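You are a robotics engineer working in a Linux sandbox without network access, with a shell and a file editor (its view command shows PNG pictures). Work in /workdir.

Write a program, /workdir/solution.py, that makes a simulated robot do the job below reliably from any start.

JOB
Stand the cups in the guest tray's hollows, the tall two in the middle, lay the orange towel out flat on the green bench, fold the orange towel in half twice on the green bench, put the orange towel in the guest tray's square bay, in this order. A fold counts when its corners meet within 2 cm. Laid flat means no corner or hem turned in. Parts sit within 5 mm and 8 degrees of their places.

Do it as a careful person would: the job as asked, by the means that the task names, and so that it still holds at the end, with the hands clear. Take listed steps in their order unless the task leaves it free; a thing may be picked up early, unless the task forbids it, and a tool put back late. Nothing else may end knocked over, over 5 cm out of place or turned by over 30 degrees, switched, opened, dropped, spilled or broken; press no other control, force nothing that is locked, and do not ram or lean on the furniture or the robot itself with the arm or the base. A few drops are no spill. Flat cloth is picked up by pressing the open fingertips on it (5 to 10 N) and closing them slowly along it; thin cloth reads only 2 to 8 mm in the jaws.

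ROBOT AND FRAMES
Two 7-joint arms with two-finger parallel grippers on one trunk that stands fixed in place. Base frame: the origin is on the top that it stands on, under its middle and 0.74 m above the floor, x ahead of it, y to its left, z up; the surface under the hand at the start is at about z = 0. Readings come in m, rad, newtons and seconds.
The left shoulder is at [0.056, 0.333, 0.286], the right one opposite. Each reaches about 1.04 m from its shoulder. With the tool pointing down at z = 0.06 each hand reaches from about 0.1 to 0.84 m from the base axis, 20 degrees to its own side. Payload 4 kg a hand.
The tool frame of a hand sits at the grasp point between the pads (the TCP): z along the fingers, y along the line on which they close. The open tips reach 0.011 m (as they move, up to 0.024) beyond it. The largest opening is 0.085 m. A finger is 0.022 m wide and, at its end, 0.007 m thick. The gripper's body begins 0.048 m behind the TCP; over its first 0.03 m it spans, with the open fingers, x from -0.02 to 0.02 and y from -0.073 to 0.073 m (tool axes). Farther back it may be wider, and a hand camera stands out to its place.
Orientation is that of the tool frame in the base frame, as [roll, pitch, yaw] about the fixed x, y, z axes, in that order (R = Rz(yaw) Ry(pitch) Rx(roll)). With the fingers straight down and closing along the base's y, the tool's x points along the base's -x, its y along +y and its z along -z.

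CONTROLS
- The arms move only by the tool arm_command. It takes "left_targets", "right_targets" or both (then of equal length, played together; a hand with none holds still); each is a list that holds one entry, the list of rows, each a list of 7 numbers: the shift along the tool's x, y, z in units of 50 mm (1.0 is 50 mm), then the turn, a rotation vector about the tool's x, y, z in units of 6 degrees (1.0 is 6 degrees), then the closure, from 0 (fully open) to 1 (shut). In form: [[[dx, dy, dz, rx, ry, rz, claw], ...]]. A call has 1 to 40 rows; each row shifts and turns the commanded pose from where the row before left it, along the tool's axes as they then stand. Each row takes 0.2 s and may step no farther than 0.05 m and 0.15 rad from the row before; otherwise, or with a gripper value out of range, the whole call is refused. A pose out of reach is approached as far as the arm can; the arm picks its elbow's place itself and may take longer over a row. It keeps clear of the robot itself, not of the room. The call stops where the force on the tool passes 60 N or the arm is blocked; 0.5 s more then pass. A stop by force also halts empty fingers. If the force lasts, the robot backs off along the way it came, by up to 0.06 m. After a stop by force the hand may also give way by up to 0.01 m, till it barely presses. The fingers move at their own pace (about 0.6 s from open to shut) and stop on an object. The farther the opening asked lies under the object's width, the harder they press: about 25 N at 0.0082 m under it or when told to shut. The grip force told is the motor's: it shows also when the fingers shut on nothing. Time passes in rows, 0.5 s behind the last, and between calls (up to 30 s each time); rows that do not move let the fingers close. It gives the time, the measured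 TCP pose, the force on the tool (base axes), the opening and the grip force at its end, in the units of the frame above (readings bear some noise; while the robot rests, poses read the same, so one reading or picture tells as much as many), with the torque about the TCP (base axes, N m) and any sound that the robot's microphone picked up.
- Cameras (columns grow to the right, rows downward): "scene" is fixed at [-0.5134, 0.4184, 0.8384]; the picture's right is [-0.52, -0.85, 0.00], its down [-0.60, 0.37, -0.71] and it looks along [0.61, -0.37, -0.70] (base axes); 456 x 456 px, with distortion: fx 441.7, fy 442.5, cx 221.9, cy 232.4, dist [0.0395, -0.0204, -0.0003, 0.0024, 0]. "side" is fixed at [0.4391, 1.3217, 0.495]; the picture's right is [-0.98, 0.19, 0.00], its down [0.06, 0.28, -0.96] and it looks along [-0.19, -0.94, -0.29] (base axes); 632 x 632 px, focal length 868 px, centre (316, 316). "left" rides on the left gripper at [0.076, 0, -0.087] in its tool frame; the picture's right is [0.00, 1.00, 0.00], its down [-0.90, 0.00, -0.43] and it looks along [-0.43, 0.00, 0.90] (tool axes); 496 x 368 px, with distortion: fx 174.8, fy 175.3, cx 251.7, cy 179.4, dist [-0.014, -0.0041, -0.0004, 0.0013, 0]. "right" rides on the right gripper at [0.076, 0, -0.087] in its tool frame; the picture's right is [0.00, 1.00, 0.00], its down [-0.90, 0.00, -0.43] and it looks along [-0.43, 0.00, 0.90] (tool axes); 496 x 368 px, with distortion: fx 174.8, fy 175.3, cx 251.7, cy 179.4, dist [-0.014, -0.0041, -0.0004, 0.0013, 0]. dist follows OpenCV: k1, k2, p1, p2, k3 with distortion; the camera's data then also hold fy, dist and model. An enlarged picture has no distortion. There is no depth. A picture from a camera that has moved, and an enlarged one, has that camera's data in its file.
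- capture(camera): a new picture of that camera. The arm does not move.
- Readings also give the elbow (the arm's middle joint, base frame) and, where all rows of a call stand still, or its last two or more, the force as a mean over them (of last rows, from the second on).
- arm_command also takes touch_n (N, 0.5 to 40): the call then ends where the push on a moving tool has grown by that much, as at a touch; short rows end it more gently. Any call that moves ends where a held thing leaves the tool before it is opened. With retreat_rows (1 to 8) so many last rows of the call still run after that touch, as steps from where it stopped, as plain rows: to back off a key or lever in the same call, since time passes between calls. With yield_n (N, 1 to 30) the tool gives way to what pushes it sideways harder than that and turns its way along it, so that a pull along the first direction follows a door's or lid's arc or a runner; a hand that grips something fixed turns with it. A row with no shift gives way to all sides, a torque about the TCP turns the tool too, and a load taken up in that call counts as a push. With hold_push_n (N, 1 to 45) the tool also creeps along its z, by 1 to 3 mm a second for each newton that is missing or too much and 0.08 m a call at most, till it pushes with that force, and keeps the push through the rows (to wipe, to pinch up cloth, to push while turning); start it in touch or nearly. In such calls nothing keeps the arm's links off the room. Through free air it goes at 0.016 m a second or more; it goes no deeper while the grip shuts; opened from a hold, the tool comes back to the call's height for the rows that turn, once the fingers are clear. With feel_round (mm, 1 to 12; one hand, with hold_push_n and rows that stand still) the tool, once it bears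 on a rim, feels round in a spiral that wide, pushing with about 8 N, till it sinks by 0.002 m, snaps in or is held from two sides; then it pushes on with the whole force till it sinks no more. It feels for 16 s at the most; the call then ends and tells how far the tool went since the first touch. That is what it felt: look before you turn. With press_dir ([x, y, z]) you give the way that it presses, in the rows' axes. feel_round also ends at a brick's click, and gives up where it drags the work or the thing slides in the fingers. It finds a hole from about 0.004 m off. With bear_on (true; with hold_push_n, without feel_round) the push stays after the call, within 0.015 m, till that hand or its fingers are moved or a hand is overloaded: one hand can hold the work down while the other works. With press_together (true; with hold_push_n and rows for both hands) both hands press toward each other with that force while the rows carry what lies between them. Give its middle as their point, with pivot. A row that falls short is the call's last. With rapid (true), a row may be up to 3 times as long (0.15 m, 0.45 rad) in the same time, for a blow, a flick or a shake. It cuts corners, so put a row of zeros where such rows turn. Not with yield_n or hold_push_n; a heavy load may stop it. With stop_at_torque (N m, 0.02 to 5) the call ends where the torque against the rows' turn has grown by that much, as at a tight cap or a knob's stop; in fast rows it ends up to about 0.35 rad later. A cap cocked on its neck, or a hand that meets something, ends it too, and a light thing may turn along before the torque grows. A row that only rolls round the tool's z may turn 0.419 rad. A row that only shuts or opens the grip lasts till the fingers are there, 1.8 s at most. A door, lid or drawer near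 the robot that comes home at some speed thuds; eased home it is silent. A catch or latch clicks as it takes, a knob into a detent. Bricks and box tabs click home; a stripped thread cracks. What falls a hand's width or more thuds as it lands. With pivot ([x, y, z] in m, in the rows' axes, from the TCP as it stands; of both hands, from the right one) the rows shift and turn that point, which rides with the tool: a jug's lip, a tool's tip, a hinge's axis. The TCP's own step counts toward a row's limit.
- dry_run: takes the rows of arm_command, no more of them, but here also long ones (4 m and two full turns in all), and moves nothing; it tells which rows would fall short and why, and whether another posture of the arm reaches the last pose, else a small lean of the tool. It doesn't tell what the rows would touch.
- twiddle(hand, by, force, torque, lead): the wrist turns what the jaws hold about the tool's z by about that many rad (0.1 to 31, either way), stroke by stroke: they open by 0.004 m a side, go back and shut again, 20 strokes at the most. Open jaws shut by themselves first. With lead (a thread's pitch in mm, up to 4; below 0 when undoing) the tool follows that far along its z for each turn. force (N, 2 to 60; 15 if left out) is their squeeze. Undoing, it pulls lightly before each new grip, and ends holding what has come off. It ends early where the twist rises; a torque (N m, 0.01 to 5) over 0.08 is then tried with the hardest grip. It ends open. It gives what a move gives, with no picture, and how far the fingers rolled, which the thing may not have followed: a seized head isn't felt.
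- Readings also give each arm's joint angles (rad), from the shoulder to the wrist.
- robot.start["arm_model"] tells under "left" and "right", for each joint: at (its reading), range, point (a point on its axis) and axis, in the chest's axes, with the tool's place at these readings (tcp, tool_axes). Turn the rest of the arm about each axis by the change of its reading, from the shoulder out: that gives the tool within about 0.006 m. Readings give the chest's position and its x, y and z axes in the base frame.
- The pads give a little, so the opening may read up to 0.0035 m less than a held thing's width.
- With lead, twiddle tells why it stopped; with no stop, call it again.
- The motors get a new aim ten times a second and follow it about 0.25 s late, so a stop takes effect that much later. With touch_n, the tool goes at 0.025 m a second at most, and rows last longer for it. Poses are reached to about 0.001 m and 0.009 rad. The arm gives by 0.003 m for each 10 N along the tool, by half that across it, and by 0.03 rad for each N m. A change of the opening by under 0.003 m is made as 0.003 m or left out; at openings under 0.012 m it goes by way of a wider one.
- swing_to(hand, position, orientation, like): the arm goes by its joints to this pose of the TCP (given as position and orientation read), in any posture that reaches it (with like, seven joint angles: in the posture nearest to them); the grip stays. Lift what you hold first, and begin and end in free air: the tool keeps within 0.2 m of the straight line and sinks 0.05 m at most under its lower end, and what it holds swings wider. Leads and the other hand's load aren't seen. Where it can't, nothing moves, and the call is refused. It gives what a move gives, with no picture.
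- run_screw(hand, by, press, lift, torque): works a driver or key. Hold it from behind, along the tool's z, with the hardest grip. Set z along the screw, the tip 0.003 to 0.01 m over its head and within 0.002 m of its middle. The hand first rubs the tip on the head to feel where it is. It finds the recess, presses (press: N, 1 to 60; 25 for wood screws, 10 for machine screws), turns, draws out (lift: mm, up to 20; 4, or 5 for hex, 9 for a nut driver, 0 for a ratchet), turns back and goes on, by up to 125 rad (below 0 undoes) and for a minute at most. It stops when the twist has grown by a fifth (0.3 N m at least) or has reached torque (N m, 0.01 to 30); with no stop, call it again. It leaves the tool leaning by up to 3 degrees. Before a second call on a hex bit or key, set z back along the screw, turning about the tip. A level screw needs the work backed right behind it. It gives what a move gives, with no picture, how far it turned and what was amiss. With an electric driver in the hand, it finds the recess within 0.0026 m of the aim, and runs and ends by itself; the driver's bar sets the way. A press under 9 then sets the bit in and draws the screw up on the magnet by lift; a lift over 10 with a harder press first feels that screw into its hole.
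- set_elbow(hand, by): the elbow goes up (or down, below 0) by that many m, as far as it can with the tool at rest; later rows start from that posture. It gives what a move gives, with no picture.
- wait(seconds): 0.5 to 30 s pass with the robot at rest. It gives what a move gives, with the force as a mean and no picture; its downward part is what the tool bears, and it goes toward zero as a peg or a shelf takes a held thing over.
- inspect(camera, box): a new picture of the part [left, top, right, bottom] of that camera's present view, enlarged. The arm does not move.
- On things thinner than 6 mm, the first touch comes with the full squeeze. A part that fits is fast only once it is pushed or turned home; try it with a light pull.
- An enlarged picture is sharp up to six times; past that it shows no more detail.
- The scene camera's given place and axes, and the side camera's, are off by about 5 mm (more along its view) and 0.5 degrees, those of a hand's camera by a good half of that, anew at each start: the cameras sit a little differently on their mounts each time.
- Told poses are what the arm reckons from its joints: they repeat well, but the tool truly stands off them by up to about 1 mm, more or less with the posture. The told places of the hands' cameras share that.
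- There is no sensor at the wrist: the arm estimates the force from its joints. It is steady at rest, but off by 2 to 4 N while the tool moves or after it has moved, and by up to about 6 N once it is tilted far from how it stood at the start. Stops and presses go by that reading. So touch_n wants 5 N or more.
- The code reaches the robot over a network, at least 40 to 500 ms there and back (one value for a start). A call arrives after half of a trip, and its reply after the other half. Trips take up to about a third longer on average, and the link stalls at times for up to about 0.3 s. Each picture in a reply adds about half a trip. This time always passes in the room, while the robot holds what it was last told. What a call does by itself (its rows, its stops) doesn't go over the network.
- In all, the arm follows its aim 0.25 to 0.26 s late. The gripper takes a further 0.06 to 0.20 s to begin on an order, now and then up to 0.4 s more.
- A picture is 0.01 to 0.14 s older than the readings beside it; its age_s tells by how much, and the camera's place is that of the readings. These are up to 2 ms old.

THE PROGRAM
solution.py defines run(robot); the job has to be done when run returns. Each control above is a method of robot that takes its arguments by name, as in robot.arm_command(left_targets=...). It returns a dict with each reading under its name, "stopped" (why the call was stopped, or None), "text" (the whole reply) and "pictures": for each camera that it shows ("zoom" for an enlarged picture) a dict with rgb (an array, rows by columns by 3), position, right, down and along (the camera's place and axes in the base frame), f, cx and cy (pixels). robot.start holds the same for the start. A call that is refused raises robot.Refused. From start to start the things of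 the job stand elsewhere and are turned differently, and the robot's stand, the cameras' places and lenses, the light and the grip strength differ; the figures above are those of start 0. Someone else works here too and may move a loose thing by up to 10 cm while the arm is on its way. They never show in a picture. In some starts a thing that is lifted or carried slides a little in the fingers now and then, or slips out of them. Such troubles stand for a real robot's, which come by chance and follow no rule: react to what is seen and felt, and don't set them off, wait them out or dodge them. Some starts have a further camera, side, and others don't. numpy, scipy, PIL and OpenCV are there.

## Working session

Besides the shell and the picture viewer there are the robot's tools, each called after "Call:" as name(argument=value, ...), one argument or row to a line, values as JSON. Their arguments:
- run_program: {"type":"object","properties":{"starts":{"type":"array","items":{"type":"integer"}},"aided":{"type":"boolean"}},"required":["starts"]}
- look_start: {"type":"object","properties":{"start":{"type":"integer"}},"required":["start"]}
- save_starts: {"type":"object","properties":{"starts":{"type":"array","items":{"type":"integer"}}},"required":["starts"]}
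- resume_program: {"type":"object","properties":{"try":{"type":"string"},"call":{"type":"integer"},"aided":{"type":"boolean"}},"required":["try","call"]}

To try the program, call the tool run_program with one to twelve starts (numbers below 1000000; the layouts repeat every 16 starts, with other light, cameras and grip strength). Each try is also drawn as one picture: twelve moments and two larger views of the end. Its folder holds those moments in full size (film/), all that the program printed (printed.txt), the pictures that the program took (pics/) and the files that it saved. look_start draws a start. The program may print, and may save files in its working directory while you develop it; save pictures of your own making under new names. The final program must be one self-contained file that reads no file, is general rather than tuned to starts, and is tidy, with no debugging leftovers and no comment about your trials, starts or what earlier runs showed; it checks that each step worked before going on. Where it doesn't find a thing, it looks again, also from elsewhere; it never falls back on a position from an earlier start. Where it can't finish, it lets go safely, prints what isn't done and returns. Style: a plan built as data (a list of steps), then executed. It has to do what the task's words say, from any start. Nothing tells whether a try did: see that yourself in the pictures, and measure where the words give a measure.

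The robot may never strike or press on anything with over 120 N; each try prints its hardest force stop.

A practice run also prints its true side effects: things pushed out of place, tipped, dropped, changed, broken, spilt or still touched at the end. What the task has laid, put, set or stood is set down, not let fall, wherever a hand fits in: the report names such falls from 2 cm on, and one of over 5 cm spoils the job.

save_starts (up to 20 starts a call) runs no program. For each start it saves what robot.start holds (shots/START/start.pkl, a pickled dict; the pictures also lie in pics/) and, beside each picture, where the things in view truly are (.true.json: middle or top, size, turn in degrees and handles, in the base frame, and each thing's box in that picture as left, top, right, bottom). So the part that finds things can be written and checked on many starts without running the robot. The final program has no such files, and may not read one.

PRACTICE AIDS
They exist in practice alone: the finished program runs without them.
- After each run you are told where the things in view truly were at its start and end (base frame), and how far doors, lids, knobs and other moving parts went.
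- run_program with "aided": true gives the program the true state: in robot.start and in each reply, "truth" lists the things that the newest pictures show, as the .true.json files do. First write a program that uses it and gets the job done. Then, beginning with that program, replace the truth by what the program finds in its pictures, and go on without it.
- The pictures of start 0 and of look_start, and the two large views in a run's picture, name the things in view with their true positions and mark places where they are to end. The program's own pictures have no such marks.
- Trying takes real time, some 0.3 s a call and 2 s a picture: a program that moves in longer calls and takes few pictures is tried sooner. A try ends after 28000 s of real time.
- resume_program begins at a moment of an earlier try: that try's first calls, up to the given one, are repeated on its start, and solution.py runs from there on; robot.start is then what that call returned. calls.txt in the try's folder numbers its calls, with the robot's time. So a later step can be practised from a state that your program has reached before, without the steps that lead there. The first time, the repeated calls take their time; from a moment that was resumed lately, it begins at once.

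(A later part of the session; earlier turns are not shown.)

```bash
cd /workdir && cat src/30_outline.py src/40_cloth.py src/45_spread.py
```

```text
# ---------------------------------------------------------------- seeing the towel

TOWEL_SIDE = 0.275


class Outline:
    """The towel's outline on a top view, counter-clockwise in steps of 2 mm."""

    def __init__(self, view, mask):
        self.view, self.mask = view, mask
        self.area = mask.sum() * view.cell ** 2
        self.centre = view.grid[mask].mean(axis=0)
        self.whole = not (ndimage.binary_dilation(mask, iterations=3) & ~ndimage.binary_erosion(view.seen)).any()
        contours, _ = cv2.findContours(mask.astype(np.uint8), cv2.RETR_EXTERNAL, cv2.CHAIN_APPROX_NONE)
        line = view.place(max(contours, key=len)[:, 0, ::-1])
        if cv2.contourArea(line.astype(np.float32), True) < 0:
            line = line[::-1]
        line = ndimage.gaussian_filter1d(line, 1.0, axis=0, mode="wrap")
        line = np.vstack([line, line[:1]])
        run = np.concatenate([[0], np.cumsum(np.linalg.norm(np.diff(line, axis=0), axis=1))])
        self.line = np.stack([np.interp(np.arange(0, run[-1], 0.002), run, line[:, k]) for k in (0, 1)], axis=1)

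    def angles(self, steps):
        """The inner angle at each point of the outline, between the points so many steps before and after."""
        ahead, behind = np.roll(self.line, -steps, 0) - self.line, np.roll(self.line, steps, 0) - self.line
        return (np.arctan2(behind[:, 1], behind[:, 0]) - np.arctan2(ahead[:, 1], ahead[:, 0])) % (2 * np.pi)

    def tips(self):
        """Indices of the points where the outline comes to a tip."""
        angle = (self.angles(7) + self.angles(14)) / 2
        sharpest = ndimage.minimum_filter1d(angle, 21, mode="wrap")
        return np.flatnonzero((angle == sharpest) & (angle < np.radians(140)))

    def inward(self, index):
        near = self.line[np.arange(index - 16, index + 17) % len(self.line)]
        return unit(near.mean(axis=0) - self.line[index])

    def stretch(self, first, last):
        return self.line[np.arange(first, first + (last - first) % len(self.line) + 1) % len(self.line)]

    @cached_property
    def quad(self):
        return fit_quad(self.line)

    @cached_property
    def corners(self):
        """The points of the outline that are nearest to the quad's corners."""
        return self.line[np.linalg.norm(self.line[:, None] - self.quad, axis=-1).argmin(axis=0)]

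    @property
    def sides(self):
        return np.linalg.norm(np.roll(self.corners, -1, 0) - self.corners, axis=1)

    @property
    def lacks(self):
        """For each corner of the quad, how far short of it the cloth ends."""
        return np.linalg.norm(self.corners - self.quad, axis=1)

    @property
    def bluntness(self):
        """The same, with more added where the cloth does not come to a square tip, as where a corner is turned in."""
        near = np.linalg.norm(self.line - self.corners[:, None], axis=-1) < 0.012
        return self.lacks + 0.03 * (np.where(near, self.angles(8), np.pi).min(axis=1) - np.radians(100))

    def cover(self, points):
        """The share of each row of points that lies on cloth."""
        return self.view.value(self.mask, points).mean(axis=-1)


def find_towel(view, tray):
    """The outline of the largest orange patch on the bench or the tray, or None. The wood is near that colour, so over
    the tray only a full orange counts."""
    strong = opened((view.red > 0.45) & (view.yellow > 0.1) & view.seen, max(1, round(0.004 / view.cell)))
    weak = (view.red > 0.24) & (view.yellow > -0.05) & view.seen
    wood = tray.covers(view.grid, 0.012)
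    weak &= ~wood | (ndimage.binary_dilation(strong, disc(max(1, round(0.003 / view.cell)))) & (view.red > 0.42))
    ground = wood | (np.abs(view.red - view.yellow) < 0.12) & (np.abs(view.red) < 0.12)
    labels, count = ndimage.label(opened(weak, 1))
    seeds = np.bincount(labels[strong], minlength=count + 1)[1:] * view.cell ** 2
    for label in 1 + np.argsort(-seeds)[:np.sum(seeds > 0.003)]:
        mask = ndimage.binary_fill_holes(labels == label)
        round_it = (cv2.dilate(np.uint8(mask), disc(round(0.015 / view.cell))) > 0) & ~mask & view.seen
        if ground[round_it].mean() > 0.4:
            return Outline(view, mask)
    return None


TOWEL_VANTAGES = ((0.42, -0.12), (0.4, 0.15), (0.35, -0.35), (0.25, -0.05), (0.45, 0.4))


def towel_from(job, spot, half, z):
    """The towel's outline in an enlarged picture round this spot, or None."""
    job.rig.look_from(np.array([min(spot[0] + 0.02, 0.5), max(spot[1], -0.15)]), 0.33, 0.7)
    picture = job.rig.close_up(square(spot, half, 0.0))
    towel = find_towel(TopView(picture, spot, half + 0.03, z), job.tray)
    if towel and towel.area < 0.035 and not job.folds:
        return find_towel(TopView(picture, spot, half + 0.03, 0.012), job.tray)
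    return towel


def look_at_towel(job):
    """Take the towel's whole outline: where it was left, or else wherever it is found."""
    z = 0.002 + 0.002 * job.folds
    for spot, half in [job.towel_left] * bool(job.towel_left) + [(np.array(spot), 0.32) for spot in TOWEL_VANTAGES]:
        towel = towel_from(job, spot, half, z)
        for _ in range(2):
            if towel and (half > 0.25 or not towel.whole):
                half = 0.2
                towel = towel_from(job, towel.centre, half, z)
        if towel and towel.whole:
            job.towel, job.towel_left = towel, (towel.centre, 0.2)
            seen_towel(job)  # DEV
            return
    raise Trouble("the towel is nowhere to be seen")


def rank_edges(outline):
    """Pairs of tips, likeliest first, that may be the two ends of one hem."""
    tips, angle = outline.tips(), outline.angles(14)
    ranked = []
    for first, last in permutations(tips, 2):
        a, b = outline.line[first], outline.line[last]
        between, span = outline.stretch(first, last), dist(a, b)
        if span < 0.15 or 0.002 * len(between) > 1.6 * span:
            continue
        inward = (between - a) @ leftward(unit(b - a))
        crooked = 0.5 * np.abs(inward).mean() + 2.5 * np.maximum(inward, 0).mean()
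        blunt = sum(max(0.0, angle[i] - np.radians(95)) for i in (first, last))
        misfit = max(0.4 * (TOWEL_SIDE - span), 2 * (span - TOWEL_SIDE - 0.008), 0)
        ranked.append((crooked + 0.03 * blunt + misfit, first, last))
    return sorted(ranked)


def fit_quad(line):
    """The four corners, counter-clockwise, where straight lines along an outline's four sides meet."""
    corners = cv2.boxPoints(cv2.minAreaRect((1000 * line).astype(np.float32))).astype(float) / 1000
    if cv2.contourArea(corners.astype(np.float32), True) < 0:
        corners = corners[::-1]
    for band in (0.03, 0.012, 0.006):
        sides = []
        for a, b in zip(corners, np.roll(corners, -1, 0)):
            along = (line - a) @ unit(b - a) / dist(a, b)
            near = line[(along > 0.12) & (along < 0.88) & (np.abs((line - a) @ leftward(unit(b - a))) < band)]
            if len(near) < 10:
                near = np.array([a, b])
            dx, dy, x, y = cv2.fitLine((1000 * near).astype(np.float32), cv2.DIST_L1, 0, 0.01, 0.001).ravel()
            sides.append([-dy, dx, (dx * y - dy * x) / 1000])
        sides = np.array(sides, float)
        corners = np.array([np.linalg.lstsq(sides[[k - 1, k], :2], sides[[k - 1, k], 2], rcond=None)[0] for k in range(4)])
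    return corners

# ---------------------------------------------------------------- handling cloth

LAYER = 0.0012                       # thickness of one layer of the towel
PRESS = 0.003                        # how far under the touch the fingertips aim, for about 6 N
CLOSING = 0.007                      # how far the jaws close in one row of a pinch


def together(ways, index):
    return {h: way[index] for h, way in ways.items()}


def press_on(rig, poses, height, depth=PRESS):
    """Bring the fingertips down on cloth that they touch at about this height; gives the poses that press on it."""
    rig.approach({h: p.but(z=ABOVE) for h, p in poses.items()})
    rig.move({h: [p.but(z=height + above) for above in (0.018, 0.006, -0.0027)] for h, p in poses.items()}, pressing=True)
    return {h: p.but(z=rig.read_pose(h).z - depth) for h, p in poses.items()}


def pinch(rig, grips, stays):
    """Press the open fingertips on the cloth and close them along it; gives the hands that then hold it.
    `stays` points to the finger that stays in place, or is zero where both move."""
    rows = round(max(p.opening for p in grips.values()) / CLOSING)
    ways = {}
    for h, start in press_on(rig, grips, LAYER).items():
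        shut = start.shifted(stays[h] * start.opening / 2).but(opening=0.0)
        ways[h] = [start.blend(shut, f) for f in np.linspace(0, 1, rows + 1)] + [shut.shifted(up=up) for up in (PRESS, 0.005, 0.01, 0.025)]
    rig.move(ways)
    note('HELD', [rig.width(h) for h in grips]); show(rig, 'pinched')  # DEV
    return [h for h in grips if holds(rig, h)]


def holds(rig, hand):
    return rig.width(hand) > 0.4 * LAYER


def smooth_out(rig, openings, stays, layers=1):
    """Let go with the fingertips pressed on the cloth, which draws the pinched ridge flat."""
    rows = max(4, round(max(openings.values()) / 0.009))
    ways = {}
    for h, opening in openings.items():
        shut = rig.pose[h].but(z=layers * LAYER - 0.0012, roll=0.0)
        apart = shut.shifted(-stays[h] * opening / 2).but(opening=opening)
        ways[h] = rig.eased(h, [shut.blend(apart, f) for f in np.linspace(0, 1, rows + 1)]
                            + [apart.shifted(up=up) for up in (0.002, 0.02, 0.08)])
    rig.move(ways)
    show(rig, 'released')  # DEV


def inner_fingers(grips):
    """For each hand, the way to its finger that is nearer to the other hand."""
    middle = np.mean([p.xy for p in grips.values()], axis=0)
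    across = {h: leftward(toward(p.heading)) for h, p in grips.items()}
    return {h: across[h] * np.sign(across[h] @ (middle - p.xy)) for h, p in grips.items()}


def both_fingers(grips):
    return {h: np.zeros(2) for h in grips}

# ---------------------------------------------------------------- laying the towel flat

PINCH = 0.035                        # opening of the jaws for a pinch of one layer
HANG = 0.305                         # height from which the towel hangs free by an edge
HANG_BY_CORNER = 0.41
LAYING = ((0.0, 0.275), (0.02, 0.254), (0.085, 0.236), (0.135, 0.19), (0.28, 0.043), (0.29, 0.03))  # run, height
LANDING = ((0.0, 0.0, 0.02), (-0.004, 0.012, 0.002), (0.04, 0.0, 0.002))  # onward, inward, height


def spots_near(outline, index, heading):
    """Grips near a tip of the outline that have cloth under and between both fingers, with their costs."""
    pad = np.array(list(product((-0.009, -0.003, 0.003, 0.009), (PINCH / 2 + 0.002, PINCH / 2 + 0.008))))
    between = np.array(list(product((-0.009, 0, 0.009), np.linspace(-PINCH / 2, PINCH / 2, 7))))
    offsets = 0.003 * np.array(list(product(range(-18, 19), repeat=2)))
    places = outline.line[index] + offsets[np.argsort(np.linalg.norm(offsets, axis=1))]
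    spots = []
    for turn in np.radians(range(-75, 76, 15)):
        axes = np.array([toward(heading + turn), leftward(toward(heading + turn))])
        covered = [outline.cover(places[:, None] + part @ axes) for part in (between, pad, -pad)]
        good = places[(covered[0] > 0.95) & (covered[1] > 0.7) & (covered[2] > 0.7)]
        spots += [(dist(place, outline.line[index]) + 0.006 * abs(turn), Pose(place, 0.0, heading + turn, PINCH))
                  for place in good[:41:40]]
    return sorted(spots, key=lambda spot: spot[0])


@dataclass
class Edge:
    """An edge of the towel to lift it by: the outline's points at its ends, by hand."""
    outline: Outline
    ends: dict
    inward: np.ndarray
    clean: bool

    @property
    def middle(self):
        return self.outline.line[list(self.ends.values())].mean(axis=0)

    @property
    def along(self):
        return unit(self.outline.line[self.ends["left"]] - self.outline.line[self.ends["right"]])

    @property
    def heading(self):
        return bearing(self.along) - np.pi / 2

    @property
    def onward(self):
        """Whether the edge gets laid away from the robot (1) or toward it (-1), so that the same face stays up."""
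        return -np.sign(self.inward @ toward(self.heading))

    def spots(self, hand):
        if not self.clean:
            return spots_near(self.outline, self.ends[hand], self.heading)
        end, along = self.outline.line[self.ends[hand]], -SIDE[hand] * self.along
        return [(deeper, Pose(end + (0.025 + deeper) * along + (0.012 + deeper / 2) * self.inward, 0.0, self.heading, PINCH))
                for deeper in (0.0, 0.009, 0.018)]

    def way(self, hand, grip, centre):
        """The poses of one hand: pinch, turn the edge square to the robot, hang, lay down."""
        half = dist(*self.outline.line[list(self.ends.values())]) / 2 - 0.04
        start = centre - [0.2 if self.onward > 0 else -0.165, 0]
        across = leftward(toward(grip.heading))
        shut = grip.shifted(-SIDE[hand] * np.sign(across @ self.along) * across * self.clean * PINCH / 2).but(opening=0.0)
        turning = [Pose((1 - f) * self.middle + f * start + SIDE[hand] * half * leftward(toward((1 - f) * self.heading)),
                        0.11 + f * (HANG - 0.11), grip.heading - f * self.heading, 0.0, (1 - f) * grip.lean)
                   for f in np.linspace(0, 1, 4)]
        return [grip, shut] + turning + [turning[-1].shifted([self.onward * run, 0]).but(z=z) for run, z in LAYING]


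@dataclass
class Laid:
    """What the hands know of the edge that they laid down last."""
    middle: np.ndarray
    onward: float
    trusted: bool                    # it was a single hem, and laying it once more is worth a try

    def is_same(self, edge):
        return dist(edge.middle, self.middle) < 0.06


def likely_edges(outline, laid):
    """The outline's edges, those first that most likely are one hem from corner to corner."""
    edges = []
    for cost, first, last in rank_edges(outline):
        a, b = outline.line[first], outline.line[last]
        ends = dict(zip(("right", "left"), sorted((first, last), key=lambda i: bearing(outline.line[i] + [0.1, 0]))))
        edge = Edge(outline, ends, leftward(unit(b - a)), cost < 0.012 and dist(a, b) > 0.25)
        if laid and laid.is_same(edge):
            cost += -0.01 if laid.trusted else 0.04
        edges.append((cost + 0.003 * edge.clean * abs(edge.heading), edge))
    return [edge for _, edge in sorted(edges, key=lambda pair: pair[0])]


def held_apart(ways, span):
    """These ways, with the hands so far apart from the lift on."""
    middles = [(p.xy + q.xy) / 2 for p, q in zip(*ways.values())]
    return {h: way[:2] + [p.but(xy=m + span / 2 * unit(p.xy - m)) for p, m in zip(way[2:], middles[2:])] for h, way in ways.items()}


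def plan_spread(rig, edge, centre, allowed):
    """The cheapest pair of ways for this edge that keeps the arms apart, or None."""
    choices = {h: [] for h in HANDS}
    for h in HANDS:
        spots = [spot for spot in edge.spots(h) if allowed(spot[1])][:10]
        for (cost, grip), lean in product(spots, (0, 0.12, -0.12, 0.24, -0.24)):
            choices[h] += [(cost + 0.04 * effort, way) for effort, way in rig.fits(h, edge.way(h, grip.but(lean=lean), centre))]
    slack = 0.006 if edge.clean else 0.0
    return rig.easiest_pair(choices, lambda ways: held_apart(ways, dist(ways["left"][1].xy, ways["right"][1].xy) + slack))


def spread(job, edge, ways):
    """Lift the towel by both ends of an edge, draw that edge taut and lay the towel down, dragging it out."""
    rig, grips = job.rig, together(ways, 0)
    holding = pinch(rig, grips, inner_fingers(grips) if edge.clean else both_fingers(HANDS))
    if len(holding) < 2:
        job.missed += [grips[h].xy for h in HANDS if h not in holding]
        return smooth_out(rig, {h: 0.04 for h in HANDS}, inner_fingers(grips))
    hem = edge.clean and max(rig.width(h) for h in HANDS) < 2.3 * LAYER
    job.towel_left = job.work, 0.2
    again = job.laid is not None and job.laid.is_same(edge)
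    job.missed, job.laid = [], Laid((ways["left"][-1].xy + ways["right"][-1].xy) / 2, edge.onward, hem and not again)
    rig.move({h: way[2:6] for h, way in ways.items()}, step=0.035)
    show(rig, 'hang')  # DEV
    if not edge.clean and all(holds(rig, h) for h in HANDS):
        rig.move({h: way[5:6] for h, way in held_apart(ways, 0.29).items()}, step=0.003, touch_n=6)
        ways = held_apart(ways, dist(rig.pose["left"].xy, rig.pose["right"].xy) - 0.002)
        note('SPAN', dist(rig.pose["left"].xy, rig.pose["right"].xy))  # DEV
    holding = [h for h in HANDS if holds(rig, h)]
    if len(holding) == 2:
        rig.move({h: rig.eased(h, way[6:]) for h, way in ways.items()}, step=0.025)
        rig.move({h: rig.eased(h, [way[-1].shifted([edge.onward * onward, -SIDE[h] * inward]).but(z=z) for onward, inward, z in LANDING])
                  for h, way in ways.items()}, step=0.008)
        smooth_out(rig, {h: PINCH for h in HANDS}, inner_fingers(rig.pose))
    elif holding:
        job.laid, hand = None, holding[0]
        rig.park(OTHER[hand])
        rig.go(hand, *rig.eased(hand, held_apart(ways, 0.12)[hand][6:]), step=0.025)
        smooth_out(rig, {hand: PINCH}, both_fingers(holding))


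def hang_out(job, tips):
    """Lift the towel by its top layer at one of these tips, so that it falls open, and lay it down at length."""
    rig, towel = job.rig, job.towel
    start = job.work - [0.23, 0]
    for index, hand in product(tips, ("right", "left")):
        outward = -towel.inward(index)
        spots = [spot for _, spot in spots_near(towel, index, bearing(outward) + np.pi / 2) if job.allows(spot)]
        if not spots:
            continue
        grip = spots[0].but(opening=PINCH - 0.004)
        shut = grip.but(opening=0.0)
        hanging = shut.but(xy=start, z=HANG_BY_CORNER, heading=grip.heading - wrap(bearing(outward)))
        laying = ((0.02, 0.36), (0.08, 0.32), (0.36, 0.016), (0.38, 0.006))
        way = rig.fit(hand, [grip, shut.but(z=0.2), shut.blend(hanging, 0.5).but(xy=job.work, z=0.36), hanging]
                      + [hanging.shifted([run, 0]).but(z=z) for run, z in laying])
        if way:
            break
    else:
        raise Trouble("no hand gets to a corner of the towel")
    if pinch(rig, {hand: way[0]}, both_fingers([hand])):
        job.missed, job.laid, job.open_corner, job.towel_left = [], None, None, (job.work, 0.22)
        rig.go(hand, *way[1:], step=0.03)
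    else:
        job.missed.append(grip.xy)
    smooth_out(rig, {hand: PINCH}, both_fingers([hand]))


def lies_flat(job):
    """Whether the towel shows its full square. The more it has been handled, the more waviness is let pass."""
    towel, slack = job.towel, min(max(job.passes - 4, 0) / 5, 1.0)
    return (towel.area > 0.0728 - 0.002 * slack and towel.bluntness.max() < 0.013 + 0.003 * slack
            and towel.sides.min() > 0.26 - 0.008 * slack)


def flatten(job):
    """One go at the towel: spread it by an edge or, where that gets no further, let it fall open from a corner."""
    towel, job.folds = job.towel, 0
    job.passes += 1
    job.idle = 0 if towel.area > min(job.most_seen + 0.003, 0.07) else job.idle + 1
    job.most_seen = max(job.most_seen, towel.area)
    if towel.area > 0.024 or job.open_corner is None:
        for edge in likely_edges(towel, job.laid) if job.idle < 3 or job.missed else []:
            ways = plan_spread(job.rig, edge, job.work, job.allows)
            if ways:
                job.open_corner = None
                seen_plan(job, edge, ways)  # DEV
                return spread(job, edge, ways)
    sharpness = towel.angles(14) if job.open_corner is None else np.linalg.norm(towel.line - job.open_corner, axis=1)
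    job.most_seen = 0.0
    note('HANGOUT')  # DEV
    hang_out(job, sorted(towel.tips(), key=lambda index: sharpness[index]))
```

```bash
cd /workdir && cat dev/x9.py dev/x10.py dev/devhead.py dev/devtail.py dev/xlib.py dev/trk.py dev/v.sh dev/mk.sh
```

```text
def find_corner(job):
    job.open_corner=job.towel.quad[np.argmin(np.linalg.norm(job.towel.quad-job.open_corner,axis=1))]
def cview(job,tag,z):
    find_corner(job); Ps=corner_views(job,z); COUNT[0]+=1
    d=dict(views=[dict(P.data) for P in Ps],truth=true_towel(job.rig),quad=job.towel.quad,line=job.towel.line,corner=job.open_corner,z=z,centre=job.towel.centre)
    pickle.dump(d,open(f'c{COUNT[0]:02d}_{tag}.pkl','wb')); cv2.imwrite(f'p{COUNT[0]:02d}_s-{tag}.png',np.asarray(Ps[-2].data['rgb'])[...,::-1]); gaps(job.rig,'viewed')
def to_fold1(robot,tries=7):
    job=quick_job(robot); recover(job.rig)
    if carry_out(job,replace(PLAN[1],tries=tries),False) or job.towel.area>0.07:
        fold_once(job); look_at_towel(job)
        if job.folds==1: return job
def rest(job):
    for _ in range(3):
        if job.folds==1: fold_again(job); look_at_towel(job)
    if job.folds<2: return
    cview(job,'fold2',0.0); comb(job,0.0); gaps(job.rig,'combed'); look_at_towel(job); find_corner(job)
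    for _ in range(3):
        if not job.tray.covers(job.towel.centre,0): carry_to_bay(job); look_at_towel(job)
    cview(job,'bay',BAY_FLOOR); comb(job,BAY_FLOOR); gaps(job.rig,'combed'); things(job.rig,'end')

def packet_job(robot,folds=2):
    job=quick_job(robot); job.folds=folds
    t=true_towel(job.rig); job.towel_left=(np.array(t['centre'][:2]),0.14 if folds==2 else 0.18)
    C=np.array(t['own_corners']); job.laid=Laid(job.work,-np.sign(C[:,0].mean()-t['centre'][0]),False)
    look_at_towel(job); return job
def tilted0(pose, way, tilt):
    return pose.but(roll=-tilt * (leftward(toward(pose.heading)) @ way))
def carry(job,bite=0.028,over=0.04,zend=0.016,rel='open',aside=0.0,depth=0.004,tilt=0.6,early=0,step=0.015,low=0.015):
    rig=job.rig; note('VAR',bite,over,zend,rel,aside,early,step)
    way = max(TRAY_SIDES @ job.tray.axes, key=lambda side: side @ LEFT)
    a, b, c, d = from_side(job.towel.quad, way)
    aside*=job.laid.onward
    sweep = Sweep((a + b) / 2+aside*unit(b-a), leftward(unit(b - a)), bite, 2 * LAYER)
    lifted = Pose(sweep.pin + 0.02 * way, low, sweep.start.heading, 0.0)
    end = Pose(job.tray.bay + way * (dist(a + b, c + d) / 4 - bite + 0.004)+aside*leftward(way), zend,
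               lifted.heading + wrap(bearing(-way) - bearing(sweep.inward)), 0.0)
    rim = (end.xy - job.tray.centre) @ way + TRAY_HALF[1]
    if rel=='open':
        apart=end.shifted(way*0.02).but(opening=0.05); off=[end.blend(apart,f) for f in (0.25,0.5,0.75,1,1,1)]+[apart.shifted(up=0.02),apart.shifted(up=0.08)]
    if rel=='tilt':
        end=tilted(end,way,tilt); o=0.03
        apart=end.shifted(-way*o/2*np.cos(tilt),o/2*np.sin(tilt)).but(opening=o); out=apart.shifted(way*(bite+0.004),0.006)
        off=[end.blend(apart,f) for f in (0.33,0.66,1,1,1)]+[out,out.shifted(up=0.03),out.shifted(up=0.08).but(roll=0.0)]
    poses = rig.fit_all({"left": [sweep.start, lifted.but(roll=early*end.roll)] + [end.shifted(-way * run).but(z=z,roll=f*end.roll) for run, z,f in (
        (rim + 0.04, over,early), (rim - 0.03, over,max(early,0.5)), (0.04, 0.028,1), (0, zend,1))]+off})["left"]
    if not sweep.take(rig, "left", poses[0], 2.7 * LAYER, depth, 0.02): return
    job.towel_left = job.tray.bay, 0.14
    rig.go("left", *poses[1:3], step=step); gaps(rig, 'up')
    rig.go("left", *poses[3:4], step=step); gaps(rig, 'over')
    rig.go("left", *poses[4:6], step=step); gaps(rig, 'laid')
    rig.go("left", *poses[6:-2], step=0.01); gaps(rig, 'open'); side_snap(rig,'open')
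    rig.go("left", *poses[-2:], step=0.015); gaps(rig, 'free')
def finish(job):
    look_at_towel(job); things(job.rig,'end')
def open_corner(job):
    c=from_side(job.towel.quad,-LEFT)[:2]; return c[np.argmin(c[:,0]*job.laid.onward)]
def comb0(job,pin,way,floor,h=0.003,depth=0.002,tag='combed'):
    rig=job.rig; sweep=Sweep(pin,-way,0.0,-h)
    start=sweep.pose(bearing(way)+np.pi/2,0.016,0.0)
    start=rig.fit_all({'left':[start,sweep.pose(start.heading,0.085,0.0)]})['left'][0]
    low=press_on(rig,{'left':start},floor+2.7*LAYER+abs(start.roll)*0.008,depth)['left']
    z=low.z-abs(start.roll)*0.008
    ps=[sweep.pose(start.heading,o,z).but(lean=start.lean) for o in np.linspace(0.016,0.085,13)]
    rig.go('left',*ps,ps[-1],ps[-1].shifted(up=depth),ps[-1].shifted(up=0.01),ps[-1].shifted(up=0.04),ps[-1].shifted(up=0.1)); gaps(rig,tag)
def brush(job,a,b,z,tag='brushed',opening=0.0,across=True):
    rig=job.rig; hd=bearing(b-a)+across*np.pi/2
    ps=rig.fit_all({'left':[Pose(p,h,hd,opening) for p,h in ((a,ABOVE),(a,z+0.02),(a,z),(b,z),(b,z+0.08))]})['left']
    rig.approach({'left':ps[0]}); rig.go('left',*ps[1:],step=0.015); gaps(rig,tag)
def carry2(job,bite=0.03,aside=0.0,over=0.04,depth=0.004,low=0.012):
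    rig=job.rig; note('VAR',bite,aside)
    way = max(TRAY_SIDES @ job.tray.axes, key=lambda side: side @ LEFT)
    a, b, c, d = from_side(job.towel.quad, job.laid.onward*AHEAD)
    along=unit(b-a); along=along*np.sign(-along@LEFT)
    sweep = Sweep((a + b) / 2+aside*along, leftward(unit(b - a)), bite, 2 * LAYER)
    c0=job.towel.quad.mean(0); arm=sweep.pin-c0; turn=wrap(bearing(-way)-bearing(sweep.inward))
    rim=(job.tray.bay-job.tray.centre)@way+TRAY_HALF[1]
    c1=job.tray.bay-way*(rim+0.085)
    def at(centre,f,z): 
        return Pose(centre+np.linalg.norm(arm)*toward(bearing(arm)+f*turn),z,sweep.start.heading+f*turn,0.0)
    turning=[at(c0+(c1-c0)*f*f-0.03*np.sin(np.pi*f)*sweep.inward,f,low+(over-low)*f**3) for f in np.linspace(0,1,9)]
    bay=job.tray.bay+0.006*way
    entering=[at(bay-way*run,1,z) for run,z in ((rim+0.01,over),(0.04,0.028),(0,0.016))]
    end=entering[-1]; apart=end.shifted(way*0.016).but(opening=0.04); off=[end.blend(apart,f) for f in (0.5,1,1,1)]+[apart.shifted(up=0.02),apart.shifted(up=0.08)]
    poses = rig.fit_all({"left": [sweep.start]+turning+entering+off})["left"]
    if not sweep.take(rig, "left", poses[0], 2.7 * LAYER, depth,0.02): return
    job.towel_left = job.tray.bay, 0.14
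    rig.go("left", *poses[1:10], step=0.015); gaps(rig, 'turned'); side_snap(rig,'turned')
    rig.go("left", *poses[10:13], step=0.015); gaps(rig, 'laid'); side_snap(rig,'laid')
    rig.go("left", *poses[13:], step=0.015); gaps(rig, 'free')

# ---- dev only
import os, time, pickle
def note(*a):
    with open('log.txt','a') as f: print(*[np.round(x,4).tolist() if isinstance(x,np.ndarray) else round(x,4) if isinstance(x,float) else x for x in a],file=f)
def note_reply(rig,control,r):
    if control in('capture','inspect'): return
    ex={k:v for k,v in r.items() if not k.startswith(('left_','right_','chest','left joints','right joints','stopped in')) and k not in('text','t','pictures','truth','stopped')}
    note('  t',r.get('t'),control[:3],*[f"| {h[0]} {np.round(r[h+'_position'],4).tolist()} F{r[h+'_force']} w{r[h+'_width']} g{r[h+'_gripper_force']} ez{r[h+'_elbow'][2]:.2f} q{np.round(r[h+'_joint angles'],1).tolist()}".replace(', ',',') for h in HANDS],str(r['stopped'] or '')[:90],str(ex or '')[:300])
def true_towel(rig):
    t=[t for t in rig.state.get('truth',[]) if t['name']=='orange towel']; return t[0] if t else None
def show(rig,tag=''):
    t=true_towel(rig)
    if t: note('TOWEL',tag,t['own_corners'],t['lies_open'],t['top_z'])
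COUNT=[0]
def save_view(tag,view,marks=(),rig=None,lines=()):
    COUNT[0]+=1
    im=np.ascontiguousarray(np.clip(view.rgb*view.seen[...,None],0,255).astype(np.uint8)[...,::-1])
    px=lambda p:tuple(int(round(v)) for v in ((np.asarray(p[:2])-view.origin)/view.cell)[::-1])
    for p in marks: cv2.circle(im,px(p),4,(255,255,255),1)
    for a,b in lines: cv2.line(im,px(a),px(b),(255,255,0),1)
    t=rig and true_towel(rig)
    if t:
        for p in t['own_corners']: cv2.circle(im,px(p),2,(255,0,0),-1)
    cv2.imwrite(f'v{COUNT[0]:02d}_{tag}.png',im)
    d=dict(view.picture.data); d['truth']=t; d['used']=(view.picture.position,view.picture.axes); d['origin']=view.origin; d['shape']=view.seen.shape
    pickle.dump(d,open(f'v{COUNT[0]:02d}_{tag}.pkl','wb'))
def keep(rig,tag,P):
    COUNT[0]+=1; d=dict(P.data); d['truth']=rig.state.get('truth'); d['pose']=rig.pose['left'].__dict__.copy(); d['mount']=rig.mount; pickle.dump(d,open(f'k{COUNT[0]:02d}_{tag}.pkl','wb'))
def things(rig,tag):
    note('CUPS',tag,[(t['name'][0],t['centre'],t['tilt']) for t in rig.state.get('truth',[]) if 'cup' in t['name'] or t['name']=='guest tray'])
def gaps(rig,tag,way=np.array([0,1.])):
    t=true_towel(rig)
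    if t: C=np.array(t['own_corners']); note('GAPS',tag,'along',np.round(1000*C[:,:2]@way).astype(int),'across',np.round(1000*C[:,:2]@leftward(way)).astype(int),t['lies_open'],t['top_z'],'z',np.round(1000*C[:,2]).astype(int))
def seen_towel(job):
    o,rig=job.towel,job.rig; tag=['s','fold1','fold2'][job.folds] if not job.tray.covers(o.centre,0) else 'bay'; t=true_towel(rig)
    show(rig,tag); save_view(tag,o.view,o.line[o.tips()],rig)
    if tag=='s': note('AREA',o.area,o.sides,o.bluntness,t and t['lies_open'])
    else: gaps(rig,{'fold1':'1','fold2':'2'}.get(tag,tag)); note('SIZE',np.round(1000*np.linalg.norm(o.quad-np.roll(o.quad,1,0),axis=1)).astype(int),np.round(1000*o.lacks).astype(int))
    if tag=='bay': note('BAY',np.round(1000*(o.quad.mean(0)-job.tray.bay)).astype(int),t and np.round(1000*(np.array(t['centre'][:2])-job.tray.bay)).astype(int),round(np.degrees(wrap(bearing(o.quad[0]-o.quad[1]+o.quad[3]-o.quad[2]),np.pi/2))))
def seen_plan(job,edge,ways):
    G=together(ways,0); o=job.towel; note('EDGE',edge.clean,min(job.rig.gap(*q) for q in zip(ways['left'],ways['right'])),G); save_view('plan',o.view,[p.xy for p in G.values()],job.rig,[[o.line[i] for i in edge.ends.values()]])
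try: KK=int(os.getcwd().split('start')[-1])
except Exception: KK=0
def side_snap(rig,tag,hand='left'):
    if 'snap' in globals() and tag!='stroked':
        p=rig.pose[hand]; snap(rig,tag,at_height(p.xy,min(p.z,0.09) if tag!='free' else 0.01),0.06,hand)
_run=run
def run(robot):
    try: _run(robot)
    except Exception:
        import traceback; note(traceback.format_exc()); print('failed')

# ---- experiment helpers
def snap(rig,tag,look,half,cam='right'):
    position,axes=rig.measured(cam); lens=rig.lens
    pts=look+half*np.array(list(product((-1,1),(-1,1),(-0.5,0.5))))
    seen=(pts-position-axes@CAMERA_PLACE)@axes@CAMERA_AXES
    px=[lens['cx'],lens['cy']]+lens['f']*seen[:,:2]/np.maximum(seen[:,2:],0.02)
    size=np.array(lens['rgb'].shape[1::-1]); low=np.clip(px.min(0),0,size-40); high=np.clip(px.max(0),low+40,size)
    d=rig.call('inspect',camera=cam,box=[int(v) for v in (*low,*high)])['pictures']['zoom']
    COUNT[0]+=1; im=np.ascontiguousarray(np.asarray(d['rgb'])[...,::-1]); cv2.putText(im,f'{tag} w{1000*rig.width(cam):.1f}',(5,25),0,0.9,(255,0,0),2); cv2.imwrite(f'p{COUNT[0]:02d}_{tag}.png',im)
def quick_job(robot,tray=(0.42,0.23)):
    job=Job(robot); job.tray=Tray(np.array(tray),0.0)
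    for t in robot.start.get('truth',[]):
        if t['name']=='guest tray': job.tray=Tray(np.array(t['centre'][:2]),0.0)
    job.rig.lens=job.rig.picture().data
    return job
"""trk.py RUNPREFIX [starts]: corner offsets (x,y,z mm) by corner id relative to the lowest corner after fold 2"""
import sys,re,ast,numpy as np,glob
ds=[d for r in sys.argv[1].split(',') for d in sorted(glob.glob(f'/workdir/runs/{r}*'),key=lambda d:int(d.split('start')[1])) if len(sys.argv)<3 or d.split('start')[1] in sys.argv[2:]]
for d in ds:
    o=None; print(d.split('/')[-1]); ends=None
    for l in open(d+'/log.txt'):
        m=re.match(r'GAPS (\S+) along (\[.*?\]) across (\[.*?\]) (\S+) (\S+) z (\[.*?\])',l)
        if (l.startswith(('HELD','VAR','BAY','TROUBLE','SIZE')) and (o is not None or ends is not None)) or 'Error' in l: print('   ',l.strip())
        if not m: continue
        C=np.array([-np.array(ast.literal_eval(m[3])),ast.literal_eval(m[2]),ast.literal_eval(m[6])]).T
        if m[1]=='1':
            s=np.argsort(C[:,1]); lo,hi=[p[np.argsort(C[p,2],kind='stable')] for p in (s[:2],s[2:])]; ends=(lo,hi); o=None
            print('  fold1   ',*[(C[p[1]]-C[p[0]]).tolist() for p in ends])
        if m[1]=='2' and o is None:
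            if ends is None: o=np.argsort(C[:,2],kind='stable')
            else: b,t=sorted(ends,key=lambda p:C[p,2].mean()); o=[b[0],b[1],t[1],t[0]]
        if o is not None:
            D=C[:,None]-C; print(f'  {m[1]:8s}',C[o[0]].tolist(),*[(C[i]-C[o[0]]).tolist() for i in o[1:]],'top',m[5],f'gap {np.linalg.norm(D,axis=-1).max():.0f}/{np.linalg.norm(D[...,:2],axis=-1).max():.0f}')
#!/bin/bash
# v.sh LIB "python body of run(robot)"
cd /workdir; { echo; echo "def run(robot):"; echo "$2" | sed 's/^/    /'; } > tmp/body.py; dev/mk3.sh dev/xlib.py $1 tmp/body.py >/dev/null
#!/bin/bash
cd /workdir; cat src/10_core.py dev/devhead.py "$@" > solution.py; python3 -m py_compile solution.py && date
```

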